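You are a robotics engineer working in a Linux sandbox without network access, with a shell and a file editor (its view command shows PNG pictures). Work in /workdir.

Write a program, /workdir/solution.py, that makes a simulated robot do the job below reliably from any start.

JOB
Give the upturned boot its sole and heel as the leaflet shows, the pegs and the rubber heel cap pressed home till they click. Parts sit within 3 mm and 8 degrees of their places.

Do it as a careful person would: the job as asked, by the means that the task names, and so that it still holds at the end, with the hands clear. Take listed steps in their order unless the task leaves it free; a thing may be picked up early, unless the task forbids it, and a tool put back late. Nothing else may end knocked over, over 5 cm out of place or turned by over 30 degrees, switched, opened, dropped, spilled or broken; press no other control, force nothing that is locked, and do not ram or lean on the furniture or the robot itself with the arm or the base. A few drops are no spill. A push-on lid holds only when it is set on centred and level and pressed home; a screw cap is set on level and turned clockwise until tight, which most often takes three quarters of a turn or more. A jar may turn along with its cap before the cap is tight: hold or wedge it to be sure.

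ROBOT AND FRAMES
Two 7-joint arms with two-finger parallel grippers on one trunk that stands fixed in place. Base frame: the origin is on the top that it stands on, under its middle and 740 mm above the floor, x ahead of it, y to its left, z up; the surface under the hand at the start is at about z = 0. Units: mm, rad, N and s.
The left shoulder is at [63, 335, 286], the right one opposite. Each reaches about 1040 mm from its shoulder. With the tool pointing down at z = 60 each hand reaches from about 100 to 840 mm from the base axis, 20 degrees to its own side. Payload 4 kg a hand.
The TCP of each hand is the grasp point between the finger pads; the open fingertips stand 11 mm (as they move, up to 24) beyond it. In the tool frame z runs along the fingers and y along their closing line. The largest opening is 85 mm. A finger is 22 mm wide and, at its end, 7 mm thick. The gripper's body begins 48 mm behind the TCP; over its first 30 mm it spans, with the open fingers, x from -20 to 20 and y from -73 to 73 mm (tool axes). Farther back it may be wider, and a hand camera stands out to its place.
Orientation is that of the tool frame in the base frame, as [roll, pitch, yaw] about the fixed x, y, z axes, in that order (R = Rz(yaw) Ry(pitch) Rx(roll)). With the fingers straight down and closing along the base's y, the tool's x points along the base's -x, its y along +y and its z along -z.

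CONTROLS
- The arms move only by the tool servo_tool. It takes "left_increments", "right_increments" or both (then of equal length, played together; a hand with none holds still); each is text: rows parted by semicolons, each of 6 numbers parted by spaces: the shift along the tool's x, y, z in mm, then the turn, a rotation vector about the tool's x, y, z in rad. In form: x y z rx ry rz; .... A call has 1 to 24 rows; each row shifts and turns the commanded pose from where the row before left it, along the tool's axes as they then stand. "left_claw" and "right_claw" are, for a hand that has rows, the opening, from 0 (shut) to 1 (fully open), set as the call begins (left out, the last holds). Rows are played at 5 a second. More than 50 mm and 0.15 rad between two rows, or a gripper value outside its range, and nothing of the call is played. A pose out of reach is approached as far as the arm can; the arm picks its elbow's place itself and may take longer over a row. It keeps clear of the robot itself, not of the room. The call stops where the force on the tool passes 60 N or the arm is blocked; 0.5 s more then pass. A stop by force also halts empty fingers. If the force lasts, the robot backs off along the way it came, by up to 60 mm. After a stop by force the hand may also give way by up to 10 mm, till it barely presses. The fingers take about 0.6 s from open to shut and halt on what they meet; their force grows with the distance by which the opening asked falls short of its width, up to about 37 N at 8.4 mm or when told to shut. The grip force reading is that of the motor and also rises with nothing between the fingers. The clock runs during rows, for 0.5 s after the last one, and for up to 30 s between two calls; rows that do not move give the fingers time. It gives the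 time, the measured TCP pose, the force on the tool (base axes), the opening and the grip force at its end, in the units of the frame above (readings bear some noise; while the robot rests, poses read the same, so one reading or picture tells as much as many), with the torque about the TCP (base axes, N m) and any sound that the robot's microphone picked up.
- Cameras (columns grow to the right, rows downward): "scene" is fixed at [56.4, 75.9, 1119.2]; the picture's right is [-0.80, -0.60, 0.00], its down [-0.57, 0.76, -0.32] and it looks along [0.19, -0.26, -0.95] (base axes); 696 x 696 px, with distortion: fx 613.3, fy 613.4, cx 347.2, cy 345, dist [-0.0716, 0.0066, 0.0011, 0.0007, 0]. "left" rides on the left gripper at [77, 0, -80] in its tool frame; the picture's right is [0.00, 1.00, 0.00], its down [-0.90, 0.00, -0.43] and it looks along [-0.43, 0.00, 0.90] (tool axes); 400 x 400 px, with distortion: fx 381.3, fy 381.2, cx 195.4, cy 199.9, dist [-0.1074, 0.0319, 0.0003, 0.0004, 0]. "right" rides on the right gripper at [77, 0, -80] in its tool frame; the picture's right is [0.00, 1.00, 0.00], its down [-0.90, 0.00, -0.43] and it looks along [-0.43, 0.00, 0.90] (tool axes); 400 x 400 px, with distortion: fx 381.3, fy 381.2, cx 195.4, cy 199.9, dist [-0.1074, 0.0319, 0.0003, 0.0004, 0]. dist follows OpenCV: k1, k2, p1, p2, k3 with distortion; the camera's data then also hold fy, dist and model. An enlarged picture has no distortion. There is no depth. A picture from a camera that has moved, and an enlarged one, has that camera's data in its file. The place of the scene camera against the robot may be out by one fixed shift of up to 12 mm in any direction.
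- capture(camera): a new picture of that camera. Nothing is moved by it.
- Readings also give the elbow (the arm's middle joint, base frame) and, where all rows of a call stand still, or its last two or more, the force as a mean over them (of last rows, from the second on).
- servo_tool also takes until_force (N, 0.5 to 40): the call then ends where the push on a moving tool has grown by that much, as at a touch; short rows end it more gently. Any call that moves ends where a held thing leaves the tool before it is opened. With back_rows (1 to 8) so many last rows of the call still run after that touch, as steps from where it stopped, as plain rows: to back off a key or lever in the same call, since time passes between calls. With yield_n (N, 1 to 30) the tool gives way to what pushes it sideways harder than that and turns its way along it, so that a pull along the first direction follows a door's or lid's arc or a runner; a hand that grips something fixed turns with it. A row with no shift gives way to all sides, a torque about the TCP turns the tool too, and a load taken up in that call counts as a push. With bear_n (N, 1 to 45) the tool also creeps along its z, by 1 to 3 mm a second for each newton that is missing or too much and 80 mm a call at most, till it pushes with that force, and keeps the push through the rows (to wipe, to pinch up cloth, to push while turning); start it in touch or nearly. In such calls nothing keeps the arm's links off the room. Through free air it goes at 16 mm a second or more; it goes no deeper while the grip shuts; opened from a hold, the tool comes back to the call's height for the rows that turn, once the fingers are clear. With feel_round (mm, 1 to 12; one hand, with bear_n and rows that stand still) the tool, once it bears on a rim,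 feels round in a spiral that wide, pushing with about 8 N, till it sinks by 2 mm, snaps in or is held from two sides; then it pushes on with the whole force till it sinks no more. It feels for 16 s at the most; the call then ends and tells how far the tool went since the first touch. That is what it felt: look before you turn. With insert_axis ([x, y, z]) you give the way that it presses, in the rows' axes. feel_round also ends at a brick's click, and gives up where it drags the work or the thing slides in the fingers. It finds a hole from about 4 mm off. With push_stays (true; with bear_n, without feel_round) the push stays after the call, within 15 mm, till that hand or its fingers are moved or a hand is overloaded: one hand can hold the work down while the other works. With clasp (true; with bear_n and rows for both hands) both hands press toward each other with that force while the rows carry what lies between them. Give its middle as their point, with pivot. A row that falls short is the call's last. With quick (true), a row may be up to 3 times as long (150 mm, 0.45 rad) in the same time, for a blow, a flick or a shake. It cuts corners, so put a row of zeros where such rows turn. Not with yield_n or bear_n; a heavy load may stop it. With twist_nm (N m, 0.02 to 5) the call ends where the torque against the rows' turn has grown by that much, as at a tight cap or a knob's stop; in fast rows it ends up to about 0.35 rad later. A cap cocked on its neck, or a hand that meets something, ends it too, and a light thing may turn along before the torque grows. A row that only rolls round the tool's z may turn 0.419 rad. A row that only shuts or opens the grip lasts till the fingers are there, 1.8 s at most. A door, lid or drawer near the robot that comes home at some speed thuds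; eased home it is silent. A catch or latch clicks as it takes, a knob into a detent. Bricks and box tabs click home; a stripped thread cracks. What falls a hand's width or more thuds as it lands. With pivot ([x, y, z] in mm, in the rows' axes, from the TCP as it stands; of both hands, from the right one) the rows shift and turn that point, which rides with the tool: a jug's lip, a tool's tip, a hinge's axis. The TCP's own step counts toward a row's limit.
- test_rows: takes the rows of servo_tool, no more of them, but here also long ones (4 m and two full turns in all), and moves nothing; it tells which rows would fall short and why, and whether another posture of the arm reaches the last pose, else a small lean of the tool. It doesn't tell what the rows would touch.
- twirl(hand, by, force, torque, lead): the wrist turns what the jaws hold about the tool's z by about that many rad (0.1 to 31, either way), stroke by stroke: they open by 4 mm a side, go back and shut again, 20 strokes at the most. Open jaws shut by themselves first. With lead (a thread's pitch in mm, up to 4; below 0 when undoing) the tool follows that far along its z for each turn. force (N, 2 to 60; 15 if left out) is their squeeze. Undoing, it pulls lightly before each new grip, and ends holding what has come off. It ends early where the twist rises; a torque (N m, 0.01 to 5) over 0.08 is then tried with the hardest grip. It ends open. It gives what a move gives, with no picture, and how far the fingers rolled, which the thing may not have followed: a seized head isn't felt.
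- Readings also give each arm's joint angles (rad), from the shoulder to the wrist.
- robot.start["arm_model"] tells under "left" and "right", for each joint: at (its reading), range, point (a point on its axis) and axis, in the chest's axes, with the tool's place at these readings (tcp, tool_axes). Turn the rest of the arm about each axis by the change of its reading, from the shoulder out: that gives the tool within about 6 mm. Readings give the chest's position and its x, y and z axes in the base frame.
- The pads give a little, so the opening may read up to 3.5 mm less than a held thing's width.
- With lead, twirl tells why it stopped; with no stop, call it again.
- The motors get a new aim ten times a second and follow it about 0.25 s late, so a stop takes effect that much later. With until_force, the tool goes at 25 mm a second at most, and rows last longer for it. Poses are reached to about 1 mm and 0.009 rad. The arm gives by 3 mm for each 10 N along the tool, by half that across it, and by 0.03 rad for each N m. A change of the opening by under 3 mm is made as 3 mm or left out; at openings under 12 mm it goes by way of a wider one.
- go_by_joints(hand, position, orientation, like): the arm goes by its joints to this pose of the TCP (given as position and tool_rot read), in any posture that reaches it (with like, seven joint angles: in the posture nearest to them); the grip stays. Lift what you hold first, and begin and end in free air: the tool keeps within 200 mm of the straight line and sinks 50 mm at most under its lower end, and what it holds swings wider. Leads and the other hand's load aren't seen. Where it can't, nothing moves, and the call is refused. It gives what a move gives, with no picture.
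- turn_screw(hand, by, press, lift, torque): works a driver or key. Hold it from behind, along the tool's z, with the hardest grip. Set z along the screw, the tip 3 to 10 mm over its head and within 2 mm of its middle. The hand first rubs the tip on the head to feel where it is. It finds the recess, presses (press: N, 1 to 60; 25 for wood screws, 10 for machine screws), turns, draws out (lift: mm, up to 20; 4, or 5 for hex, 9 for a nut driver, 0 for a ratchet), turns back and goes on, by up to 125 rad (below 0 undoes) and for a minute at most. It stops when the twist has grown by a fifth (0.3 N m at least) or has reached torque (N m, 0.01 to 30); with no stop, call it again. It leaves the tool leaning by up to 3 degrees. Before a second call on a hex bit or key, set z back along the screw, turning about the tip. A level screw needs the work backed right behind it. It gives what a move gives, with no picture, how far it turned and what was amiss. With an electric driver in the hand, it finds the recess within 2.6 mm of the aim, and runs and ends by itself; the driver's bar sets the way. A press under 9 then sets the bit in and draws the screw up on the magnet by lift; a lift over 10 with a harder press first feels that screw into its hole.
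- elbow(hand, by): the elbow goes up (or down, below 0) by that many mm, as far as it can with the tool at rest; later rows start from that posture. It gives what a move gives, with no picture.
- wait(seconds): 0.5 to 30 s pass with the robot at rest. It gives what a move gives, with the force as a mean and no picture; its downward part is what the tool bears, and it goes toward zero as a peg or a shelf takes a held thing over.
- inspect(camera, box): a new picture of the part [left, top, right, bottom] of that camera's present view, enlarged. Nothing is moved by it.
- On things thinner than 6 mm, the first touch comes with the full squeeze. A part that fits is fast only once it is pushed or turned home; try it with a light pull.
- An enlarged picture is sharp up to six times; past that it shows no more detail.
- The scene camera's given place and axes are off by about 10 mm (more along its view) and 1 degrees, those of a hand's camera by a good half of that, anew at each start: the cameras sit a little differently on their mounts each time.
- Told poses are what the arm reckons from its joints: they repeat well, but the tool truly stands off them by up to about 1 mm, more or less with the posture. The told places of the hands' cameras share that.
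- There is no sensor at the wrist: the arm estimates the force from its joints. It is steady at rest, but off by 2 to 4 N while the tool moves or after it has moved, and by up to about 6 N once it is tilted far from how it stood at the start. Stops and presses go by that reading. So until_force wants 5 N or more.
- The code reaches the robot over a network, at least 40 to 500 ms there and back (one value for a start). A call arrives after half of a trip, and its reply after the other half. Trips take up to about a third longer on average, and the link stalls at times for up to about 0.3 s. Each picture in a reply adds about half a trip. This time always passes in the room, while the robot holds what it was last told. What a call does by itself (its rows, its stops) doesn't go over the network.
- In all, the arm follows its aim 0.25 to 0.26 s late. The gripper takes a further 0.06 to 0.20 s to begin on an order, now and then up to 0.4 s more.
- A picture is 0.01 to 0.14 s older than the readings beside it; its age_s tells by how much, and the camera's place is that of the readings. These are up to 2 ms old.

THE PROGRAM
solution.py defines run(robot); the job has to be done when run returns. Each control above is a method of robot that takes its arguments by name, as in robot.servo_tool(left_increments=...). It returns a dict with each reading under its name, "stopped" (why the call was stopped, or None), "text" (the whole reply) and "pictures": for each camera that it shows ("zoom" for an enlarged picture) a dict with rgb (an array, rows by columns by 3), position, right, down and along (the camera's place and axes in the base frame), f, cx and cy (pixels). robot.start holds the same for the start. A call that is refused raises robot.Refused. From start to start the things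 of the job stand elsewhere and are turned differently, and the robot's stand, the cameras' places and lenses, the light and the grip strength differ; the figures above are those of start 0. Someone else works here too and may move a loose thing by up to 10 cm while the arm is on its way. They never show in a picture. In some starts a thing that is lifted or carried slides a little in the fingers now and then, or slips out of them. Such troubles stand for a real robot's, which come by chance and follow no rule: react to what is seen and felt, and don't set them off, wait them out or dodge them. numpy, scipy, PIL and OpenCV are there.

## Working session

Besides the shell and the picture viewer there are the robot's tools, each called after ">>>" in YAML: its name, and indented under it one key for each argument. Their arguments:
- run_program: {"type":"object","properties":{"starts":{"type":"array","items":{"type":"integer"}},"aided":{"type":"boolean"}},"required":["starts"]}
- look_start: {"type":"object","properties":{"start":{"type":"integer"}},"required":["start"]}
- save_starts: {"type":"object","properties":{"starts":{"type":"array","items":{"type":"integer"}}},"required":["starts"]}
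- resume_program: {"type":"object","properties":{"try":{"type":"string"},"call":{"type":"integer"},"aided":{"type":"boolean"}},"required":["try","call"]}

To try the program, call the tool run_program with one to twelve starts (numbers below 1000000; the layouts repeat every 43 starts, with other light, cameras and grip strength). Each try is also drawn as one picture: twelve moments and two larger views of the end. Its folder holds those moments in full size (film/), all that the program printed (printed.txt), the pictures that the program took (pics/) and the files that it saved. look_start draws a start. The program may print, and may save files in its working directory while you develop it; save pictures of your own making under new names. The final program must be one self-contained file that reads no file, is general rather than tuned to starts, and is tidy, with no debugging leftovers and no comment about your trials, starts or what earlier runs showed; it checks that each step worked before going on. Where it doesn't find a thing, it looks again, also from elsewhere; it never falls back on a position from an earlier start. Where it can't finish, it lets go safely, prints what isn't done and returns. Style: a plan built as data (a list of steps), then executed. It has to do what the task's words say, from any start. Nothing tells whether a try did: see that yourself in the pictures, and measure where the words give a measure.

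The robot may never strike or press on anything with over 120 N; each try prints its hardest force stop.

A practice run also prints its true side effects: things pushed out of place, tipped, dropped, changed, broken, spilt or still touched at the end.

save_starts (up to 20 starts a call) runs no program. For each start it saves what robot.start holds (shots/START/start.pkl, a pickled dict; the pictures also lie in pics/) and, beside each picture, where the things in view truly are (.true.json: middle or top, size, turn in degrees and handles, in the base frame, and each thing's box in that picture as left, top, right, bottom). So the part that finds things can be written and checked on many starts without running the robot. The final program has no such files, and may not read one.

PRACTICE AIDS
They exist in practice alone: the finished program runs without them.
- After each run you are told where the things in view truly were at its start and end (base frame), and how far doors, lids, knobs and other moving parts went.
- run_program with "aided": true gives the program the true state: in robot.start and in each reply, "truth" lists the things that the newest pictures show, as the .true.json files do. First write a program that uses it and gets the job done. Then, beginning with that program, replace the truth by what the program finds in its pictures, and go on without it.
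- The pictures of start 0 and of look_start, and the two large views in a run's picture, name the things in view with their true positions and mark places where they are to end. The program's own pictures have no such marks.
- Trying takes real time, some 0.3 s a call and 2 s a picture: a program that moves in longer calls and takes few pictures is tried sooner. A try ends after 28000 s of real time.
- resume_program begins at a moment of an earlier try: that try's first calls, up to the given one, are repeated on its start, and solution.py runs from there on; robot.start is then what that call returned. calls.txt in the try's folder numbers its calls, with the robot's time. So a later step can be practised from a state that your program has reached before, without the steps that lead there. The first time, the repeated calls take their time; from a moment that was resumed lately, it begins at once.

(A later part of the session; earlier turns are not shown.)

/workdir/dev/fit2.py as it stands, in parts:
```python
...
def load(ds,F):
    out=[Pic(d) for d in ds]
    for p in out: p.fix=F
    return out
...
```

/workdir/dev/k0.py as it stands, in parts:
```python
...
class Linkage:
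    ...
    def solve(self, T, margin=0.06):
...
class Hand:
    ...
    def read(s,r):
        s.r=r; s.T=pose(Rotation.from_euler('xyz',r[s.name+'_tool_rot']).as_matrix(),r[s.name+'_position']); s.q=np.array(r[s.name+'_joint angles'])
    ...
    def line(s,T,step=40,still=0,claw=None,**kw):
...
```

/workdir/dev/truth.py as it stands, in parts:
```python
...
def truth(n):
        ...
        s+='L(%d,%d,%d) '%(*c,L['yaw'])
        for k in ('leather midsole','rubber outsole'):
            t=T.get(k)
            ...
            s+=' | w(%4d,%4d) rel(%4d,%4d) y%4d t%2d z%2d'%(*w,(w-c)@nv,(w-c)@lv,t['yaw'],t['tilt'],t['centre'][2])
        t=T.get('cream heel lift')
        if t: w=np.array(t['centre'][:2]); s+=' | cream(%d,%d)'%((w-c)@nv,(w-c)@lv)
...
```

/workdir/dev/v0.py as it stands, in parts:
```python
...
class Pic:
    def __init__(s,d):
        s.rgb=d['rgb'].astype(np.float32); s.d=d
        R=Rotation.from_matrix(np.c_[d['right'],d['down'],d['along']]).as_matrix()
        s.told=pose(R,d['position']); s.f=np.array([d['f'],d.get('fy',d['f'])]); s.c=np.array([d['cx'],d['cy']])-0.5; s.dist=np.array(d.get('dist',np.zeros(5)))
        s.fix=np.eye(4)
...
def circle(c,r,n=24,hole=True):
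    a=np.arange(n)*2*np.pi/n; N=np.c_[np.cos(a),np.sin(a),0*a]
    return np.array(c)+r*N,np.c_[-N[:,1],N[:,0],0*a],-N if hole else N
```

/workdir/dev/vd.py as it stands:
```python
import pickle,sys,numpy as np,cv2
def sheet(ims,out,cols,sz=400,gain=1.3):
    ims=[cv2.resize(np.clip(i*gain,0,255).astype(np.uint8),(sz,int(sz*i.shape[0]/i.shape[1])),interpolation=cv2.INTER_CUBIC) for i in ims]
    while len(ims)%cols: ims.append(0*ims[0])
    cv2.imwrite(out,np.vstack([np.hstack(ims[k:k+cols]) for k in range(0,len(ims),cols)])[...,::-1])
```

```bash
cd /workdir; cat > dev/p1_geometry.py <<'E'
"""Gives the upturned boot its pegs, shank, filler, soles, heel lifts and heel cap.

The hands' cameras find each part by its colour and outline and measure its pose by its edges. Each part is measured
where it lies, again in the fingers, and once more on the boot. Lengths are in mm, poses are 4 x 4 matrices.
"""
from collections import namedtuple
from itertools import product

import cv2
import numpy as np
from scipy.interpolate import CubicSpline
from scipy.ndimage import gaussian_filter1d
from scipy.optimize import least_squares
from scipy.spatial.transform import Rotation


# ---------------------------------------------------------------------------------------------------------- geometry

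UP = np.array([0.0, 0.0, 1.0])
DEGREE = np.pi / 180


def length(vectors):
    return np.linalg.norm(vectors, axis=-1)


def unit(vectors):
    return np.asarray(vectors, float) / np.maximum(length(vectors), 1e-9)[..., None]


def turn(vector):
    """The rotation matrix of a rotation vector."""
    return cv2.Rodrigues(np.asarray(vector, float))[0]


def pose(rotation=np.eye(3), position=(0, 0, 0)):
    matrix = np.eye(4)
    matrix[:3, :3], matrix[:3, 3] = rotation, position
    return matrix


def move(x=0.0, y=0.0, z=0.0, roll=0.0, pitch=0.0, yaw=0.0):
    return pose(turn([0, 0, yaw]) @ turn([0, pitch, 0]) @ turn([roll, 0, 0]), (x, y, z))


def nudge(step):
    """The pose of a shift and a rotation vector."""
    return pose(turn(step[3:]), step[:3])


def inverse(frame):
    return pose(frame[:3, :3].T, -frame[:3, :3].T @ frame[:3, 3])


def apply(frame, points):
    return np.asarray(points, float) @ frame[:3, :3].T + frame[:3, 3]


def gap(start, end):
    """The shift and the rotation vector that lead from one pose to another, in the axes of the first."""
    between = inverse(start) @ end
    return np.r_[between[:3, 3], Rotation.from_matrix(between[:3, :3]).as_rotvec()]


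def raised(frame, height):
    return move(z=height) @ frame


def heading(frame):
    return np.arctan2(frame[1, 0], frame[0, 0])


def downward(yaw=0.0, pitch=0.0):
    """A tool that points down with its camera's side toward yaw; a positive pitch swings the fingers to that side."""
    return move(yaw=yaw, roll=np.pi) @ move(pitch=pitch)


def box_distance(points, low, high):
    """Signed distance of points from a box."""
    beyond = np.maximum(np.subtract(low, points), np.subtract(points, high))
    return length(np.maximum(beyond, 0)) + np.minimum(beyond.max(-1), 0)


def rod_distance(points, start, end):
    """Distance of points from a straight piece of line."""
    axis, offset = np.subtract(end, start), points - np.asarray(start, float)
    return length(offset - np.clip(offset @ axis / (axis @ axis), 0, 1)[..., None] * axis)
E
cat > dev/p2_shapes.py <<'E'


# ------------------------------------------------------------------------------------------------------------ shapes
# The boot's frame has its origin in the rear peg hole, x toward the toe and z up. Soles, lifts and the cap have theirs
# under their rear hole, the other parts under their middle.

INSOLE = [(-12.4, 0), (-11, -9.2), (-5.4, -16.1), (5, -20.6), (20, -23.7), (40, -25.7), (58, -26.9), (76, -28.5),
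          (94, -29.8), (112, -30.1), (130.1, -28.5), (146.4, -24.3), (158.6, -18.2), (167, -10.7), (171, -0.1),
          (170.6, 10.2), (165.5, 19.4), (155.9, 25.4), (141.9, 29.8), (126, 31.5), (110, 31.4), (93.9, 29.5),
          (77.9, 26.9), (66, 25.1), (56, 24.5), (40, 24.6), (20, 23.5), (5, 20.7), (-5.4, 16.1), (-11, 9.2)]
HOLES = [(22, -12), (22, 12), (0, 0)]
HEEL_MIDDLE = np.mean(HOLES, axis=0)
BREAST = 36.0           # where the flat front of the heel lies
SEAT_HEIGHT = 142.6     # of the boot's heel seat above the table
RAMP = np.arctan2(9.42, 54.7)
PEG_LENGTH, PEG_RADIUS, PEG_CHAMFER = 34.5, 3.0, 1.2

# A colour as log(red / green), log(blue / green) and log(green), each less that of the table, and their tolerances.
Colour = namedtuple("Colour", "red blue light hue_spread light_spread", defaults=(0.06, 0.35))


def arch(x):
    """Height of the insole along the boot."""
    return np.interp(x, [39.3, 94, 141, 241], [0, 9.42, 9.42, -4.2])


def resample(loop, spacing):
    """Evenly spaced points along a closed polygon."""
    loop = np.vstack([loop, loop[:1]])
    run = np.r_[0, np.cumsum(length(np.diff(loop, axis=0)))]
    spots = np.linspace(0, run[-1], int(run[-1] / spacing), endpoint=False)
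    return np.c_[np.interp(spots, run, loop[:, 0]), np.interp(spots, run, loop[:, 1])]


def sole_outline(margin):
    knots = np.array(INSOLE + INSOLE[:1])
    run = np.r_[0, np.cumsum(length(np.diff(knots, axis=0)))]
    curve, spots = CubicSpline(run, knots, bc_type="periodic"), np.arange(0, run[-1], 0.5)
    return curve(spots) + margin * unit(curve(spots, 1))[:, ::-1] * [1, -1]


def heel_outline(margin):
    outline = sole_outline(margin)
    return outline[outline[:, 0] <= BREAST + 0.25]


def rounded_box(x, y, size_x, size_y, radius):
    angles = (np.arange(64) + 0.5) * np.pi / 32
    ring = np.c_[np.cos(angles), np.sin(angles)]
    return (x, y) + np.sign(ring) * (size_x / 2 - radius, size_y / 2 - radius) + radius * ring


def peg_holes(radius):
    return [rounded_box(x, y, 2 * radius, 2 * radius, radius) for x, y in HOLES]


class Plate:
    """A flat or arched part, given by the outlines in its upper face (all anticlockwise)."""

    def __init__(self, outline, thickness, colour, holes=(), pockets=(), arched=False, top=None):
        self.outline, self.holes, self.thickness, self.colour = outline, holes, thickness, colour
        self.top = thickness if top is None else top
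        self.arched = arched
        self.size = np.ptp(outline[:, 0])
        self.middle = self.on_top((outline.min(0) + outline.max(0))[None] / 2)[0]
        loops = [(outline, 1, 1.2 + self.size / 80)] + [(loop, -1, 1.3) for loop in holes]
        edges = []
        for loop, side, spacing in loops + [(loop, -1, 4.0) for loop in pockets]:
            fine = self.on_top(resample(loop, spacing / 4))
            tangents = unit(np.roll(fine, -1, axis=0) - np.roll(fine, 1, axis=0))
            edges.append(np.c_[fine, tangents, side * np.cross(tangents, UP), np.full(len(fine), side > 0)][::4])
        edges = np.vstack(edges)
        self.points, self.tangents, self.outward = edges[:, :3], edges[:, 3:6], edges[:, 6:9]
        self.walls = edges[:, 9] * thickness
        self.inner = (self.points - 2.0 * self.outward)[self.walls > 0]

    def on_top(self, places):
        return np.c_[places, self.top + self.arched * arch(places[:, 0])]

    def edges(self, eye):
        """Points on the edges seen from the eye, their tangents, outward directions and the walls under them."""
        return self.points, self.tangents, self.outward, self.walls


class Peg:
    """A chamfered dowel along z."""

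    size, colour = PEG_LENGTH, Colour(0.5, -0.25, -0.15, 0.1, 0.4)
    middle = PEG_LENGTH / 2 * UP
    inner = np.outer(np.arange(2, PEG_LENGTH - 1), UP)

    def edges(self, eye):
        """The silhouette from the eye: two straight sides and the two rounded ends."""
        view = unit(self.middle - eye)
        side = unit(np.cross(view, UP))
        along = np.cross(side, view)
        heights = np.outer(np.linspace(2, PEG_LENGTH - 2, 26), UP)
        points = [heights + PEG_RADIUS * side, heights - PEG_RADIUS * side]
        outward = [np.tile(side, (26, 1)), np.tile(-side, (26, 1))]
        angles = np.linspace(25, 155, 9) * DEGREE
        for end, sign in ((0, -1), (PEG_LENGTH, 1)):
            normals = np.outer(np.cos(angles), side) + sign * np.outer(np.sin(angles), along)
            spokes = unit(normals * [1, 1, 0])
            face = end * UP + (PEG_RADIUS - PEG_CHAMFER) * spokes
            shoulder = (end - sign * PEG_CHAMFER) * UP + PEG_RADIUS * spokes
            points.append(np.where(np.sum((face - shoulder) * normals, axis=1, keepdims=True) > 0, face, shoulder))
            outward.append(normals)
        points, outward = np.vstack(points), np.vstack(outward)
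        tangents = np.cross(view, outward)
        tangents[:52] = UP
        return points, tangents, outward, np.zeros(len(points))


BOOT = Plate(sole_outline(0), 7.0, Colour(0.34, -0.19, 0.3), peg_holes(3.25), arched=True, top=0,
             pockets=[rounded_box(66.5, 0, 52, 14, 3.2), rounded_box(118, 3.5, 44, 42, 8.2)])
PEG_BLOCK = Plate(rounded_box(0, 0, 140, 40, 0.5), 16.0, Colour(0.14, 0.16, -0.05, 0.05))
PEG = Peg()
SHANK = Plate(rounded_box(0, 0, 50, 12, 3.1), 1.5, Colour(0.18, 0.115, 0.4, 0.035, 0.45))
CORK = Plate(rounded_box(0, 0, 42, 40, 8.3), 4.0, Colour(0.53, -0.36, 0.0, 0.1))
MIDSOLE = Plate(sole_outline(1.5), 4.0, Colour(0.6, -0.36, 0.15, 0.08), peg_holes(3.5), arched=True)
OUTSOLE = Plate(sole_outline(1.5), 4.5, Colour(0.3, 0.11, -0.7), peg_holes(3.5), arched=True)
BROWN_LIFT = Plate(heel_outline(0.5), 4.4, Colour(0.58, -0.09, -0.53, 0.08), peg_holes(3.55))
CREAM_LIFT = Plate(heel_outline(-0.33), 4.4, Colour(0.27, -0.09, 0.46), peg_holes(3.55))
RED_LIFT = Plate(heel_outline(-1.1), 4.4, Colour(0.98, 0.01, -0.66, 0.14), peg_holes(3.55))
CAP = Plate(heel_outline(-1.63), 6.6, Colour(0.27, 0.12, -0.69))
E
cat > dev/p3_vision.py <<'E'


# ------------------------------------------------------------------------------------------------------------ vision

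Fit = namedtuple("Fit", "pose support firmness")    # support: share of edges found; firmness: inverse covariance
Hint = namedtuple("Hint", "score pose")


def fingertip(width):
    """How far the fingertips stand beyond the TCP at an opening."""
    return np.sqrt(57.15 ** 2 - (width / 2 - 5.3) ** 2) - 32.5


def camera_pose(data):
    axes = np.c_[data["right"], data["down"], data["along"]]
    return pose(Rotation.from_matrix(axes).as_matrix(), data["position"])


def shades(rgb):
    """log(red / green), log(blue / green) and log(green) of colours."""
    logs = np.log(np.maximum(rgb, 0) + 4)
    return np.stack([logs[..., 0] - logs[..., 1], logs[..., 2] - logs[..., 1], logs[..., 1]], axis=-1)


class Lens:
    """What is learned about one camera: the error of its mount and the hue in which it shows the table."""

    def __init__(self):
        self.error = np.eye(4)
        self.hues = np.empty((0, 2))
        self.table_hue = np.array([-0.2, -0.1])

    def learn_hue(self, picture):
        hues = picture.shades[::6, ::6, :2].reshape(-1, 2)
        self.hues = np.vstack([self.hues, hues[(hues[:, 0] < -0.06) & (hues[:, 1] < 0.04)]])
        if len(self.hues) > 400:
            greenness = -self.hues.sum(1)
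            self.table_hue = np.median(self.hues[greenness >= np.percentile(greenness, 70)], axis=0)
            for _ in range(4):
                self.table_hue = self.hues[length(self.hues - self.table_hue) < 0.06].mean(0)


class Picture:
    """One picture with its camera's geometry; tool and width tell where the fingers were, if it is a hand's."""

    def __init__(self, data, lens, tool=None, width=None):
        self.lens, self.tool, self.width = lens, tool, width
        self.told = camera_pose(data)
        self.focal = np.array([data["f"], data.get("fy", data["f"])])
        self.centre = np.array([data["cx"], data["cy"]]) - 0.5
        self.distortion = np.array(data.get("dist", np.zeros(5)))
        self.rgb = cv2.GaussianBlur(np.float32(data["rgb"]), (0, 0), 0.6)
        self.shades = shades(cv2.GaussianBlur(self.rgb, (0, 0), 0.8))

    @property
    def camera(self):
        return self.told @ self.lens.error

    def project(self, points):
        """Pixels of points; those far off the view come out as -1."""
        local = apply(inverse(self.camera), points)
        depth = np.maximum(local[..., 2], 1e-3)
        x, y = local[..., 0] / depth, local[..., 1] / depth
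        (k1, k2, p1, p2, _), r = self.distortion, x * x + y * y
        gain = 1 + k1 * r + k2 * r * r
        flat = np.stack([x * gain + 2 * p1 * x * y + p2 * (r + 2 * x * x),
                         y * gain + 2 * p2 * x * y + p1 * (r + 2 * y * y)], axis=-1)
        return np.where((r < 1.2)[..., None], flat * self.focal + self.centre, -1).astype(np.float32)

    def behind_fingers(self, points):
        hidden = np.zeros(points.shape[:-1], bool)
        if self.tool is not None:
            eye = apply(inverse(self.tool), self.camera[:3, 3])
            rays = apply(inverse(self.tool), points) - eye + 1e-6
            half, tip = self.width / 2, fingertip(self.width)
            for side, (deep, low) in product((1, -1), ((9, tip + 0.7), (16, tip - 5), (30, tip - 32))):
                corners = np.array([[-12, side * (half - 0.3), -60], [12, side * (half + deep), low]]) - eye
                first, second = corners[0] / rays, corners[1] / rays
                enter, leave = np.minimum(first, second).max(-1), np.maximum(first, second).min(-1)
                hidden |= (enter < leave) & (enter < 1)
        return hidden

    def sample(self, image, points):
        """The values of an image of this picture at a grid of points, and which of the points are in the frame."""
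        pixels = self.project(points)
        inside = np.all((pixels >= 0) & (pixels <= np.array(image.shape[1::-1]) - 1), axis=-1)
        values = cv2.remap(image, pixels.reshape(len(points), -1, 2), None, cv2.INTER_LINEAR)
        return values.reshape(points.shape[:-1] + image.shape[2:]), inside

    def table(self):
        """Which pixels show the table."""
        return length(self.shades[..., :2] - self.lens.table_hue) < 0.06

    def likeness(self, colour):
        """How well each pixel matches a colour, from 0 to 1."""
        misfit = (length(self.shades[..., :2] - self.lens.table_hue - colour[:2]) / colour.hue_spread) ** 2
        table = self.table()
        if table.mean() > 0.04:
            light = self.shades[..., 2] - np.median(self.shades[..., 2][table])
            misfit += ((light - colour.light) / colour.light_spread) ** 2
        glare = (self.rgb.min(-1) > 225) & (colour.light > 0.35)
        return np.float32(np.maximum(np.exp(-misfit / 2), 0.8 * glare))

    def ground(self, pixels, height=0.0):
        """Where the rays of pixels meet a level plane; rays that run nearly level are cut short."""
        matrix = np.array([[self.focal[0], 0, self.centre[0]], [0, self.focal[1], self.centre[1]], [0, 0, 1]])
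        flat = cv2.undistortPoints(np.float64(pixels).reshape(-1, 1, 2), matrix, self.distortion).reshape(-1, 2)
        rays, eye = unit(np.c_[flat, np.ones(len(flat))]) @ self.camera[:3, :3].T, self.camera[:3, 3]
        return eye + rays * ((height - eye[2]) / np.minimum(rays[:, 2], -0.3))[:, None]

    def trace(self, shape, frame, reach, keep):
        """Looks across each edge of a posed shape for where the shape's own colour ends.

        Gives the edge points and their directions across the view, how far out the edge was found, how far out the
        foot of its wall would show, how distinct it is, and the size of a pixel.
        """
        eye = apply(inverse(frame), self.camera[:3, 3])
        points, tangents, outward, walls = shape.edges(eye)
        across = unit(np.cross(tangents, points - eye))
        across *= np.sign(np.sum(across * outward, axis=1))[:, None]
        foot = np.maximum(-walls * across[:, 2], 0)
        pixel = length(shape.middle - eye) / self.focal[0]
        step = max(pixel / 2, reach / 16)
        offsets = np.arange(-reach - 7 * step, reach + foot.max() + 7 * step, step)
        lines = points[:, None] + offsets[:, None] * across[:, None]
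        strips = lines[:, :, None] + np.linspace(-1, 1, 5)[:, None] * max(pixel, 0.6) * tangents[:, None, None]
        colours, inside = self.sample(self.rgb, apply(frame, strips))
        profile = colours.mean(2)

        def in_view(spots):
            return ~self.behind_fingers(apply(frame, spots)) & keep(spots)

        own, shown = self.sample(self.rgb, apply(frame, shape.inner)[:, None])
        shown = shown[:, 0] & in_view(shape.inner)
        seen = inside.all((1, 2)) & in_view(points) & in_view(points + (0.4 + pixel) * across) & (shown.sum() > 3)
        if not seen.any():
            return None
        change = np.log(profile + 10) - np.log(np.median(own[shown, 0], axis=0) + 10)
        light = change.mean(-1)
        unlike = np.hypot(length(change - light[..., None]) / 0.11, light / 0.45)
        rise = gaussian_filter1d(unlike / np.hypot(unlike, 1), 2.0, axis=1, order=1, mode="nearest")
        astray = offsets - np.clip(offsets, 0, foot[:, None])
        peak = (rise * np.exp(-(astray / (reach + step)) ** 2))[:, 5:-7].argmax(1) + 5
        rows = np.arange(len(points))
        distinct = np.clip(rise[rows, peak] / 0.03, 0, 1)
        slope = length(gaussian_filter1d(profile, 2.0, axis=1, order=1, mode="nearest"))
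        for _ in range(4):
            peak = peak - 1 + slope[rows[:, None], peak[:, None] + [-1, 0, 1]].argmax(1)
        before, top, after = slope[rows[:, None], peak[:, None] + [-1, 0, 1]].T
        found = offsets[peak] + step * np.clip((after - before) / np.maximum(4 * top - 2 * (before + after), 1e-6), -1, 1)
        return np.c_[points, across, found, foot, distinct, np.full(len(points), pixel)][seen]


def fit(shape, pictures, guess, spread, reach=4.0, keep=lambda points: True):
    """The pose near a guess that lays a shape's edges on those in the pictures.

    spread tells how far the guess may be off along and about the shape's axes; keep picks the points that can show.
    """
    about, prior = move(*shape.middle), np.diag(1 / np.square(spread))
    frame = guess
    for round_ in range(7):
        traces = [picture.trace(shape, frame, max(reach * 0.6 ** round_, 0.5), keep) for picture in pictures]
        traces = [trace for trace in traces if trace is not None]
        if sum(map(len, traces)) < 10:
            return Fit(guess, 0.0, prior)
        share = np.concatenate([np.full(len(trace), min(1, 30 / len(trace))) for trace in traces])
        edges = np.vstack(traces)
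        points, across, (found, foot, distinct, pixel) = edges[:, :3], edges[:, 3:6], edges[:, 6:].T
        slopes = np.c_[across, np.cross(points - shape.middle, across)]
        noise, drift, step = 0.08 + 0.25 * pixel, gap(guess @ about, frame @ about), np.zeros(6)
        for scale in reach * 0.6 ** round_ * np.array([0.8, 0.5, 0.3, 0.3]):
            miss = found - slopes @ step
            miss -= np.clip(miss, 0, foot) if round_ < 2 else foot * (miss > foot / 2)
            weights = share * distinct / noise ** 2 / (1 + (miss / np.maximum(scale, 1.5 * noise)) ** 2) ** 2
            firmness = slopes.T @ (weights[:, None] * slopes) + prior
            step += np.linalg.solve(firmness, slopes.T @ (weights * miss) - prior @ (drift + step))
        frame = frame @ about @ nudge(step) @ inverse(about)
    return Fit(frame, np.mean((np.abs(miss) < 3 * noise) & (distinct > 0.5)), firmness)


def spot(shape, picture, height, near=None, radius=0.0, count=3):
    """The best places for a level shape whose top is at a height, by colour: anywhere in the picture, or near a point."""
    cell = max(0.8, shape.size / 100)
    margin = shape.size / 2 + 12
    likeness = picture.likeness(shape.colour)
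    if near is None:
        rows, columns = np.nonzero(cv2.blur(likeness, (3, 3)) > 0.5)
        if len(rows) < 8:
            return []
        extent = picture.ground(np.c_[columns, rows], height)[:, :2]
        low, high = np.maximum(extent.min(0), -700) - margin, np.minimum(extent.max(0), 850) + margin
    else:
        low, high = near[:2] - radius - margin, near[:2] + radius + margin
    if np.any(high - low < 2 * margin):
        return []
    x, y = np.meshgrid(np.arange(low[0], high[0] + cell, cell), np.arange(low[1], high[1] + cell, cell))
    plane = np.stack([x, y, np.full_like(x, height)], axis=-1)
    view, inside = picture.sample(likeness, plane)
    view *= inside
    half = int(margin / cell)
    best, best_yaw = -1.0, 0.0
    for yaw in np.arange(0, 360, 6) * DEGREE:
        score = cv2.matchTemplate(view, stencil(shape, yaw, cell, half), cv2.TM_CCORR)
        best, best_yaw = np.maximum(score, best), np.where(score > best, yaw, best_yaw)
    hints = []
    for _ in range(count):
        _, score, _, (column, row) = cv2.minMaxLoc(best)
        place = move(*plane[row + half, column + half], yaw=best_yaw[row, column]) @ move(*-shape.middle)
        hints.append(Hint(score, place))
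        cv2.circle(best, (column, row), int(0.5 * shape.size / cell), -1, -1)
    return [hint for hint in hints if hint.score > 0.15]


def stencil(shape, yaw, cell, half):
    """Weights that add up the likeness inside a turned shape and take off that around it and in its holes."""
    def filled(loops):
        mask = np.zeros((2 * half + 1, 2 * half + 1), np.uint8)
        for loop in loops:
            corners = (loop - shape.middle[:2]) @ turn(yaw * UP)[:2, :2].T / cell + half
            cv2.fillPoly(mask, [np.int32(np.round(corners * 16))], 1, shift=4)
        return mask > 0

    body, holes = filled([shape.outline]), filled(shape.holes)
    outside = cv2.distanceTransform(np.uint8(~body), cv2.DIST_L2, 3) * cell
    ring, body = (outside > 2) & (outside < 9), body & ~holes
    return np.float32(body / body.sum() - ring / ring.sum() - 0.12 * holes / max(holes.sum(), 1))
E
cat > dev/lib.py <<'E'
import sys,glob,pickle,json,time
sys.path.insert(0,'/workdir/dev')
for f in sorted(glob.glob('/workdir/dev/p[0-8]_*.py')): exec(compile(open(f).read(),f,'exec'))
np.set_printoptions(linewidth=200,suppress=True,precision=2)
from vd import sheet
from truth import truth
def drawn(p,shape,T,col=(0,255,255)):
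    im=p.rgb.copy()*1.2; P=shape.edges(apply(inverse(T),p.camera[:3,3]))[0]
    for u in p.project(apply(T,P)): cv2.circle(im,tuple(np.round(u*8).astype(int).tolist()),6,col,-1,cv2.LINE_AA,3)
    return im
def show(T): return '(%.2f %.2f %.2f | %.2f %.2f %.2f)'%(*T[:3,3],*np.degrees(Rotation.from_matrix(T[:3,:3]).as_euler('xyz')))
NAMES={'leather midsole':MIDSOLE,'rubber outsole':OUTSOLE,'brown heel lift':BROWN_LIFT,'cream heel lift':CREAM_LIFT,'red heel lift':RED_LIFT,'steel shank':SHANK,'cork filler':CORK,'rubber heel cap':CAP}
E
cat > dev/t1.py <<'E'
from lib import *
ims=[]
for n in (2,7,9,12,33,41):
    D=pickle.load(open(f'runs/010_start{n}/data.pkl','rb')); lens={'left':Lens(),'right':Lens()}; T=truth(n)
    pics=[Picture(d,lens[d['kind']],d['T'],85) for d in D]
    for p in pics: p.lens.learn_hue(p)
    print(n,lens['left'].table_hue,lens['right'].table_hue); t0=time.time()
    for name,s in list(NAMES.items())+[('boot',BOOT),('pegs',PEG_BLOCK)]:
        h=150 if s is BOOT else 16 if s.size>100 else 21
        hs=sorted([(x,i) for i,p in enumerate(pics) for x in spot(s,p,h)],key=lambda a:-a[0].score)[:5]
        t=T.get(name); t=t[1] if name=='pegs' and t and len(t)>1 else None if name=='pegs' else t
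        out=''
        for x,i in hs:
            c=apply(x.pose,s.middle)
            if t: out+=' | %.2f d%3d a%4d'%(x.score,length(c[:2]-t['centre'][:2]),(np.degrees(heading(x.pose))-t['yaw']+180)%360-180)
            else: out+=' | %.2f (%d,%d,%d)'%(x.score,c[0],c[1],np.degrees(heading(x.pose)))
        col=''
        if hs:
            x,i=hs[0]; p=pics[i]; v,_=p.sample(p.shades,apply(x.pose,s.inner*0.7+0.3*s.middle)[:,None]); col=np.median(v[:,0],0)-np.r_[p.lens.table_hue,np.median(p.shades[...,2][p.table()])]
        print('  %-8s'%name[:8],col,out)
    print(time.time()-t0)
E
python3 dev/t1.py
```

```text
2 [-0.16 -0.12] [-0.23 -0.08]
  leather  [ 0.47 -0.31  0.07]  | 0.19 d 10 a  -4
  rubber o [ 0.24  0.12 -0.59]  | 0.42 d  4 a   1 | 0.40 d  9 a   1 | 0.30 d  4 a-178
  brown he [ 0.52 -0.06 -0.36]  | 0.43 d  5 a   3 | 0.16 d 28 a-141 | 0.15 d 24 a-111
  cream he [ 0.26 -0.08  0.55]  | 0.78 d  3 a   3 | 0.61 d  4 a  -3 | 0.21 d 27 a-159 | 0.18 d 24 a-111 | 0.18 d233 a   3
  red heel [ 0.85  0.03 -0.47]  | 0.41 d  4 a   3 | 0.17 d 26 a-147
  steel sh [0.16 0.13 0.58]  | 0.60 d  4 a 177 | 0.52 d884 a-177 | 0.51 d803 a 135 | 0.49 d802 a-135 | 0.41 d453 a-105
  cork fil [ 0.48 -0.35  0.09]  | 0.47 d592 a-141 | 0.42 d  4 a 171 | 0.39 d534 a 123 | 0.36 d582 a-147 | 0.36 d624 a 135
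  rubber h [ 0.23  0.12 -0.46]  | 0.53 d  4 a  -3 | 0.52 d443 a -21 | 0.45 d409 a  68 | 0.44 d310 a -86 | 0.42 d457 a -27
  boot     [ 0.34 -0.17  0.29]  | 0.73 (317,-158,-90) | 0.65 (317,-161,-90) | 0.24 (313,-66,-90) | 0.24 (335,-248,108) | 0.23 (344,-249,119)
  pegs     [0.13 0.15 0.16]  | 0.69 (229,-384,108) | 0.52 (319,-361,96) | 0.52 (396,85,90) | 0.48 (403,175,90) | 0.47 (350,45,0)
4.577115774154663
7 [-0.23 -0.05] [-0.18 -0.11]
  leather   
  rubber o  
  brown he [ 0.55 -0.1  -0.6 ]  | 0.68 d  3 a   0 | 0.41 d  4 a   0 | 0.20 d 20 a-144 | 0.19 d 24 a-114 | 0.16 d 23 a-114
  cream he [ 0.25 -0.09  0.38]  | 0.79 d  4 a   0 | 0.76 d  6 a   0 | 0.48 d  4 a   0 | 0.35 d 19 a 132 | 0.35 d245 a -48
  red heel [ 0.94 -0.   -0.76]  | 0.68 d  3 a   0 | 0.48 d  4 a   0 | 0.20 d 19 a-144 | 0.19 d 18 a-138 | 0.18 d 22 a-114
  steel sh [0.15 0.12 0.38]  | 0.58 d  5 a-180 | 0.58 d  3 a-180 | 0.44 d665 a 144 | 0.38 d377 a  72 | 0.38 d565 a 162
  cork fil [ 0.44 -0.31 -0.1 ]  | 0.43 d  4 a-168 | 0.43 d  5 a-168 | 0.39 d308 a  48 | 0.38 d313 a  66 | 0.36 d315 a 126
  rubber h [ 0.24  0.11 -0.77]  | 0.75 d  5 a   0 | 0.53 d  5 a   0 | 0.36 d584 a -24 | 0.27 d 18 a-162 | 0.24 d567 a 126
  boot     [ 0.32 -0.17  0.26]  | 0.62 (123,37,-48) | 0.47 (122,45,-48) | 0.21 (202,-10,162) | 0.21 (191,-15,144) | 0.19 (79,118,-72)
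  pegs     [ 0.12  0.15 -0.07]  | 0.70 d  4 a-177 | 0.65 d  4 a-177 | 0.55 d165 a 171 | 0.51 d249 a 171 | 0.50 d190 a  81
5.682370185852051
9 [-0.28 -0.08] [-0.25 -0.09]
  leather   
  rubber o [ 0.26  0.11 -0.83]  | 0.49 d 12 a  -1 | 0.17 d 90 a-163
  brown he [ 0.56 -0.1  -0.63]  | 0.62 d  8 a   0 | 0.49 d  9 a   0 | 0.19 d 27 a-144 | 0.18 d 18 a-114 | 0.18 d 16 a-114
  cream he [ 0.26 -0.07  0.51]  | 0.77 d  9 a   0 | 0.76 d  9 a   0 | 0.58 d  8 a   0 | 0.23 d 29 a 162 | 0.23 d 33 a-162
  red heel [ 0.93 -0.   -0.8 ]  | 0.60 d  8 a   0 | 0.56 d  8 a   0 | 0.24 d 15 a-102 | 0.22 d 26 a-144 | 0.19 d 25 a-138
  steel sh [0.18 0.11 0.66]  | 0.71 d  8 a-180 | 0.54 d  9 a-180 | 0.48 d598 a-174 | 0.42 d614 a 162 | 0.42 d489 a-114
  cork fil [ 0.48 -0.34  0.07]  | 0.48 d582 a 156 | 0.45 d491 a 162 | 0.43 d 10 a 174 | 0.43 d  7 a 174 | 0.42 d  7 a 174
  rubber h [ 0.24  0.11 -0.76]  | 0.68 d  6 a   0 | 0.60 d  7 a   0 | 0.47 d689 a 156 | 0.46 d643 a   0 | 0.44 d709 a  60
  boot     [ 0.33 -0.17  0.25]  | 0.69 (323,137,-90) | 0.67 (311,140,-90) | 0.24 (300,232,-84) | 0.23 (315,229,-84) | 0.22 (295,49,54)
  pegs     [ 0.12  0.15 -0.07]  | 0.73 d  5 a 179 | 0.70 d 10 a 179 | 0.64 d  5 a 179 | 0.58 d185 a 149 | 0.58 d267 a  59
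4.8250367641448975
12 [-0.23 -0.08] [-0.17 -0.12]
  leather  [ 0.48 -0.32  0.15]  | 0.26 d  6 a   0 | 0.24 d  5 a   0
  rubber o [ 0.24  0.12 -0.5 ]  | 0.41 d  3 a  -1 | 0.38 d  7 a   5 | 0.22 d 97 a-163 | 0.20 d 95 a-175
  brown he [ 0.53 -0.07 -0.51]  | 0.58 d 10 a  -2 | 0.41 d 11 a  -2 | 0.18 d 24 a-134
  cream he [ 0.26 -0.1   0.36]  | 0.78 d 10 a  -2 | 0.75 d 10 a  -2 | 0.32 d  5 a  -2 | 0.30 d 22 a -98 | 0.25 d 18 a 112
  red heel [ 0.91  0.   -0.71]  | 0.63 d  9 a  -2 | 0.37 d 11 a  -8 | 0.22 d 21 a-140 | 0.16 d 32 a  -8
  steel sh [0.16 0.12 0.56]  | 0.63 d  9 a 178 | 0.49 d755 a-170 | 0.47 d  8 a 178 | 0.47 d698 a-128 | 0.44 d617 a-104
  cork fil [ 0.48 -0.33  0.12]  | 0.45 d647 a  94 | 0.44 d 10 a 178 | 0.40 d 11 a 178 | 0.39 d650 a  94 | 0.38 d634 a -98
  rubber h [ 0.24  0.11 -0.58]  | 0.67 d 11 a  -2 | 0.53 d644 a -86 | 0.52 d642 a -86 | 0.51 d 12 a  -2 | 0.48 d511 a-146
  boot     [ 0.34 -0.17  0.24]  | 0.73 (317,43,-90) | 0.63 (326,51,-90) | 0.30 (316,100,-84) | 0.27 (322,-48,96) | 0.26 (331,-40,96)
  pegs     [ 0.12  0.15 -0.04]  | 0.74 (159,-74,59) | 0.59 (154,-81,59) | 0.52 (150,-84,59) | 0.51 (335,-183,90) | 0.51 (336,-300,90)
5.2455315589904785
33 [-0.26 -0.06] [-0.23 -0.09]
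  leather   
  rubber o  
  brown he [ 0.56 -0.1  -0.61]  | 0.67 d  3 a   2 | 0.45 d  4 a  -3 | 0.19 d 21 a 153 | 0.18 d 25 a 111
  cream he [ 0.26 -0.08  0.41]  | 0.80 d  2 a  -3 | 0.78 d  2 a  -3 | 0.29 d 22 a-111 | 0.28 d269 a -39 | 0.26 d348 a-159
  red heel [ 0.94 -0.   -0.76]  | 0.68 d  3 a  -3 | 0.52 d  4 a  -3 | 0.20 d 19 a-141 | 0.18 d 19 a-135 | 0.17 d 23 a 111
  steel sh [0.16 0.12 0.33]  | 0.71 d  4 a-177 | 0.62 d  1 a-177 | 0.45 d634 a 129 | 0.41 d450 a 141 | 0.41 d409 a  75
  cork fil [ 0.49 -0.35 -0.11]  | 0.44 d312 a-135 | 0.43 d  2 a 171 | 0.42 d  4 a 171 | 0.40 d331 a  93 | 0.40 d  3 a 171
  rubber h [ 0.25  0.11 -0.79]  | 0.74 d  3 a   2 | 0.58 d  4 a   2 | 0.28 d 19 a 153 | 0.23 d640 a  99 | 0.21 d 19 a 159
  boot     [ 0.32 -0.17  0.22]  | 0.64 (126,47,-48) | 0.48 (120,38,-36) | 0.26 (195,-14,144) | 0.21 (205,0,162) | 0.19 (81,128,-72)
  pegs     [0.13 0.16 0.01]  | 0.76 (168,-124,138) | 0.70 (168,-125,138) | 0.55 (-17,181,59) | 0.54 (304,-85,126) | 0.53 (375,-179,132)
5.440710783004761
41 [-0.2  -0.15] [-0.16 -0.16]
  leather  [ 0.48 -0.32  0.15]  | 0.20 d  9 a-179 | 0.19 d  6 a-173
  rubber o [ 0.25  0.1  -0.85]  | 0.38 d  5 a 173 | 0.37 d 14 a  -7 | 0.33 d  6 a  -1 | 0.21 d 83 a-175
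  brown he [ 0.52 -0.07 -0.37]  | 0.42 d 11 a   2 | 0.16 d 15 a-136
  cream he [ 0.26 -0.07  0.48]  | 0.71 d  6 a   2 | 0.65 d  9 a   2 | 0.20 d 20 a-154 | 0.19 d 17 a-154 | 0.18 d 17 a-118
  red heel [ 0.85  0.02 -0.51]  | 0.40 d  9 a  -4 | 0.25 d 15 a  98 | 0.17 d 15 a-136
  steel sh [0.17 0.13 0.46]  | 0.62 d  6 a-178 | 0.49 d927 a-178 | 0.48 d830 a 158 | 0.46 d684 a-124 | 0.42 d835 a 170
  cork fil [ 0.48 -0.32  0.12]  | 0.43 d636 a-130 | 0.42 d647 a 140 | 0.39 d531 a-124 | 0.35 d  8 a 170 | 0.33 d616 a-124
  rubber h [ 0.24  0.12 -0.47]  | 0.58 d  9 a  -4 | 0.57 d601 a-148 | 0.55 d591 a-148 | 0.54 d714 a  25 | 0.54 d707 a -87
  boot     [ 0.32 -0.18  0.28]  | 0.67 (316,-151,-90) | 0.63 (317,-156,-90) | 0.24 (308,-243,84) | 0.22 (334,-61,-108) | 0.22 (320,-60,-84)
  pegs     [0.13 0.15 0.17]  | 0.67 d  8 a 178 | 0.56 d  9 a 178 | 0.53 d160 a-152 | 0.49 d218 a 124 | 0.48 d445 a 112
4.799061298370361
```

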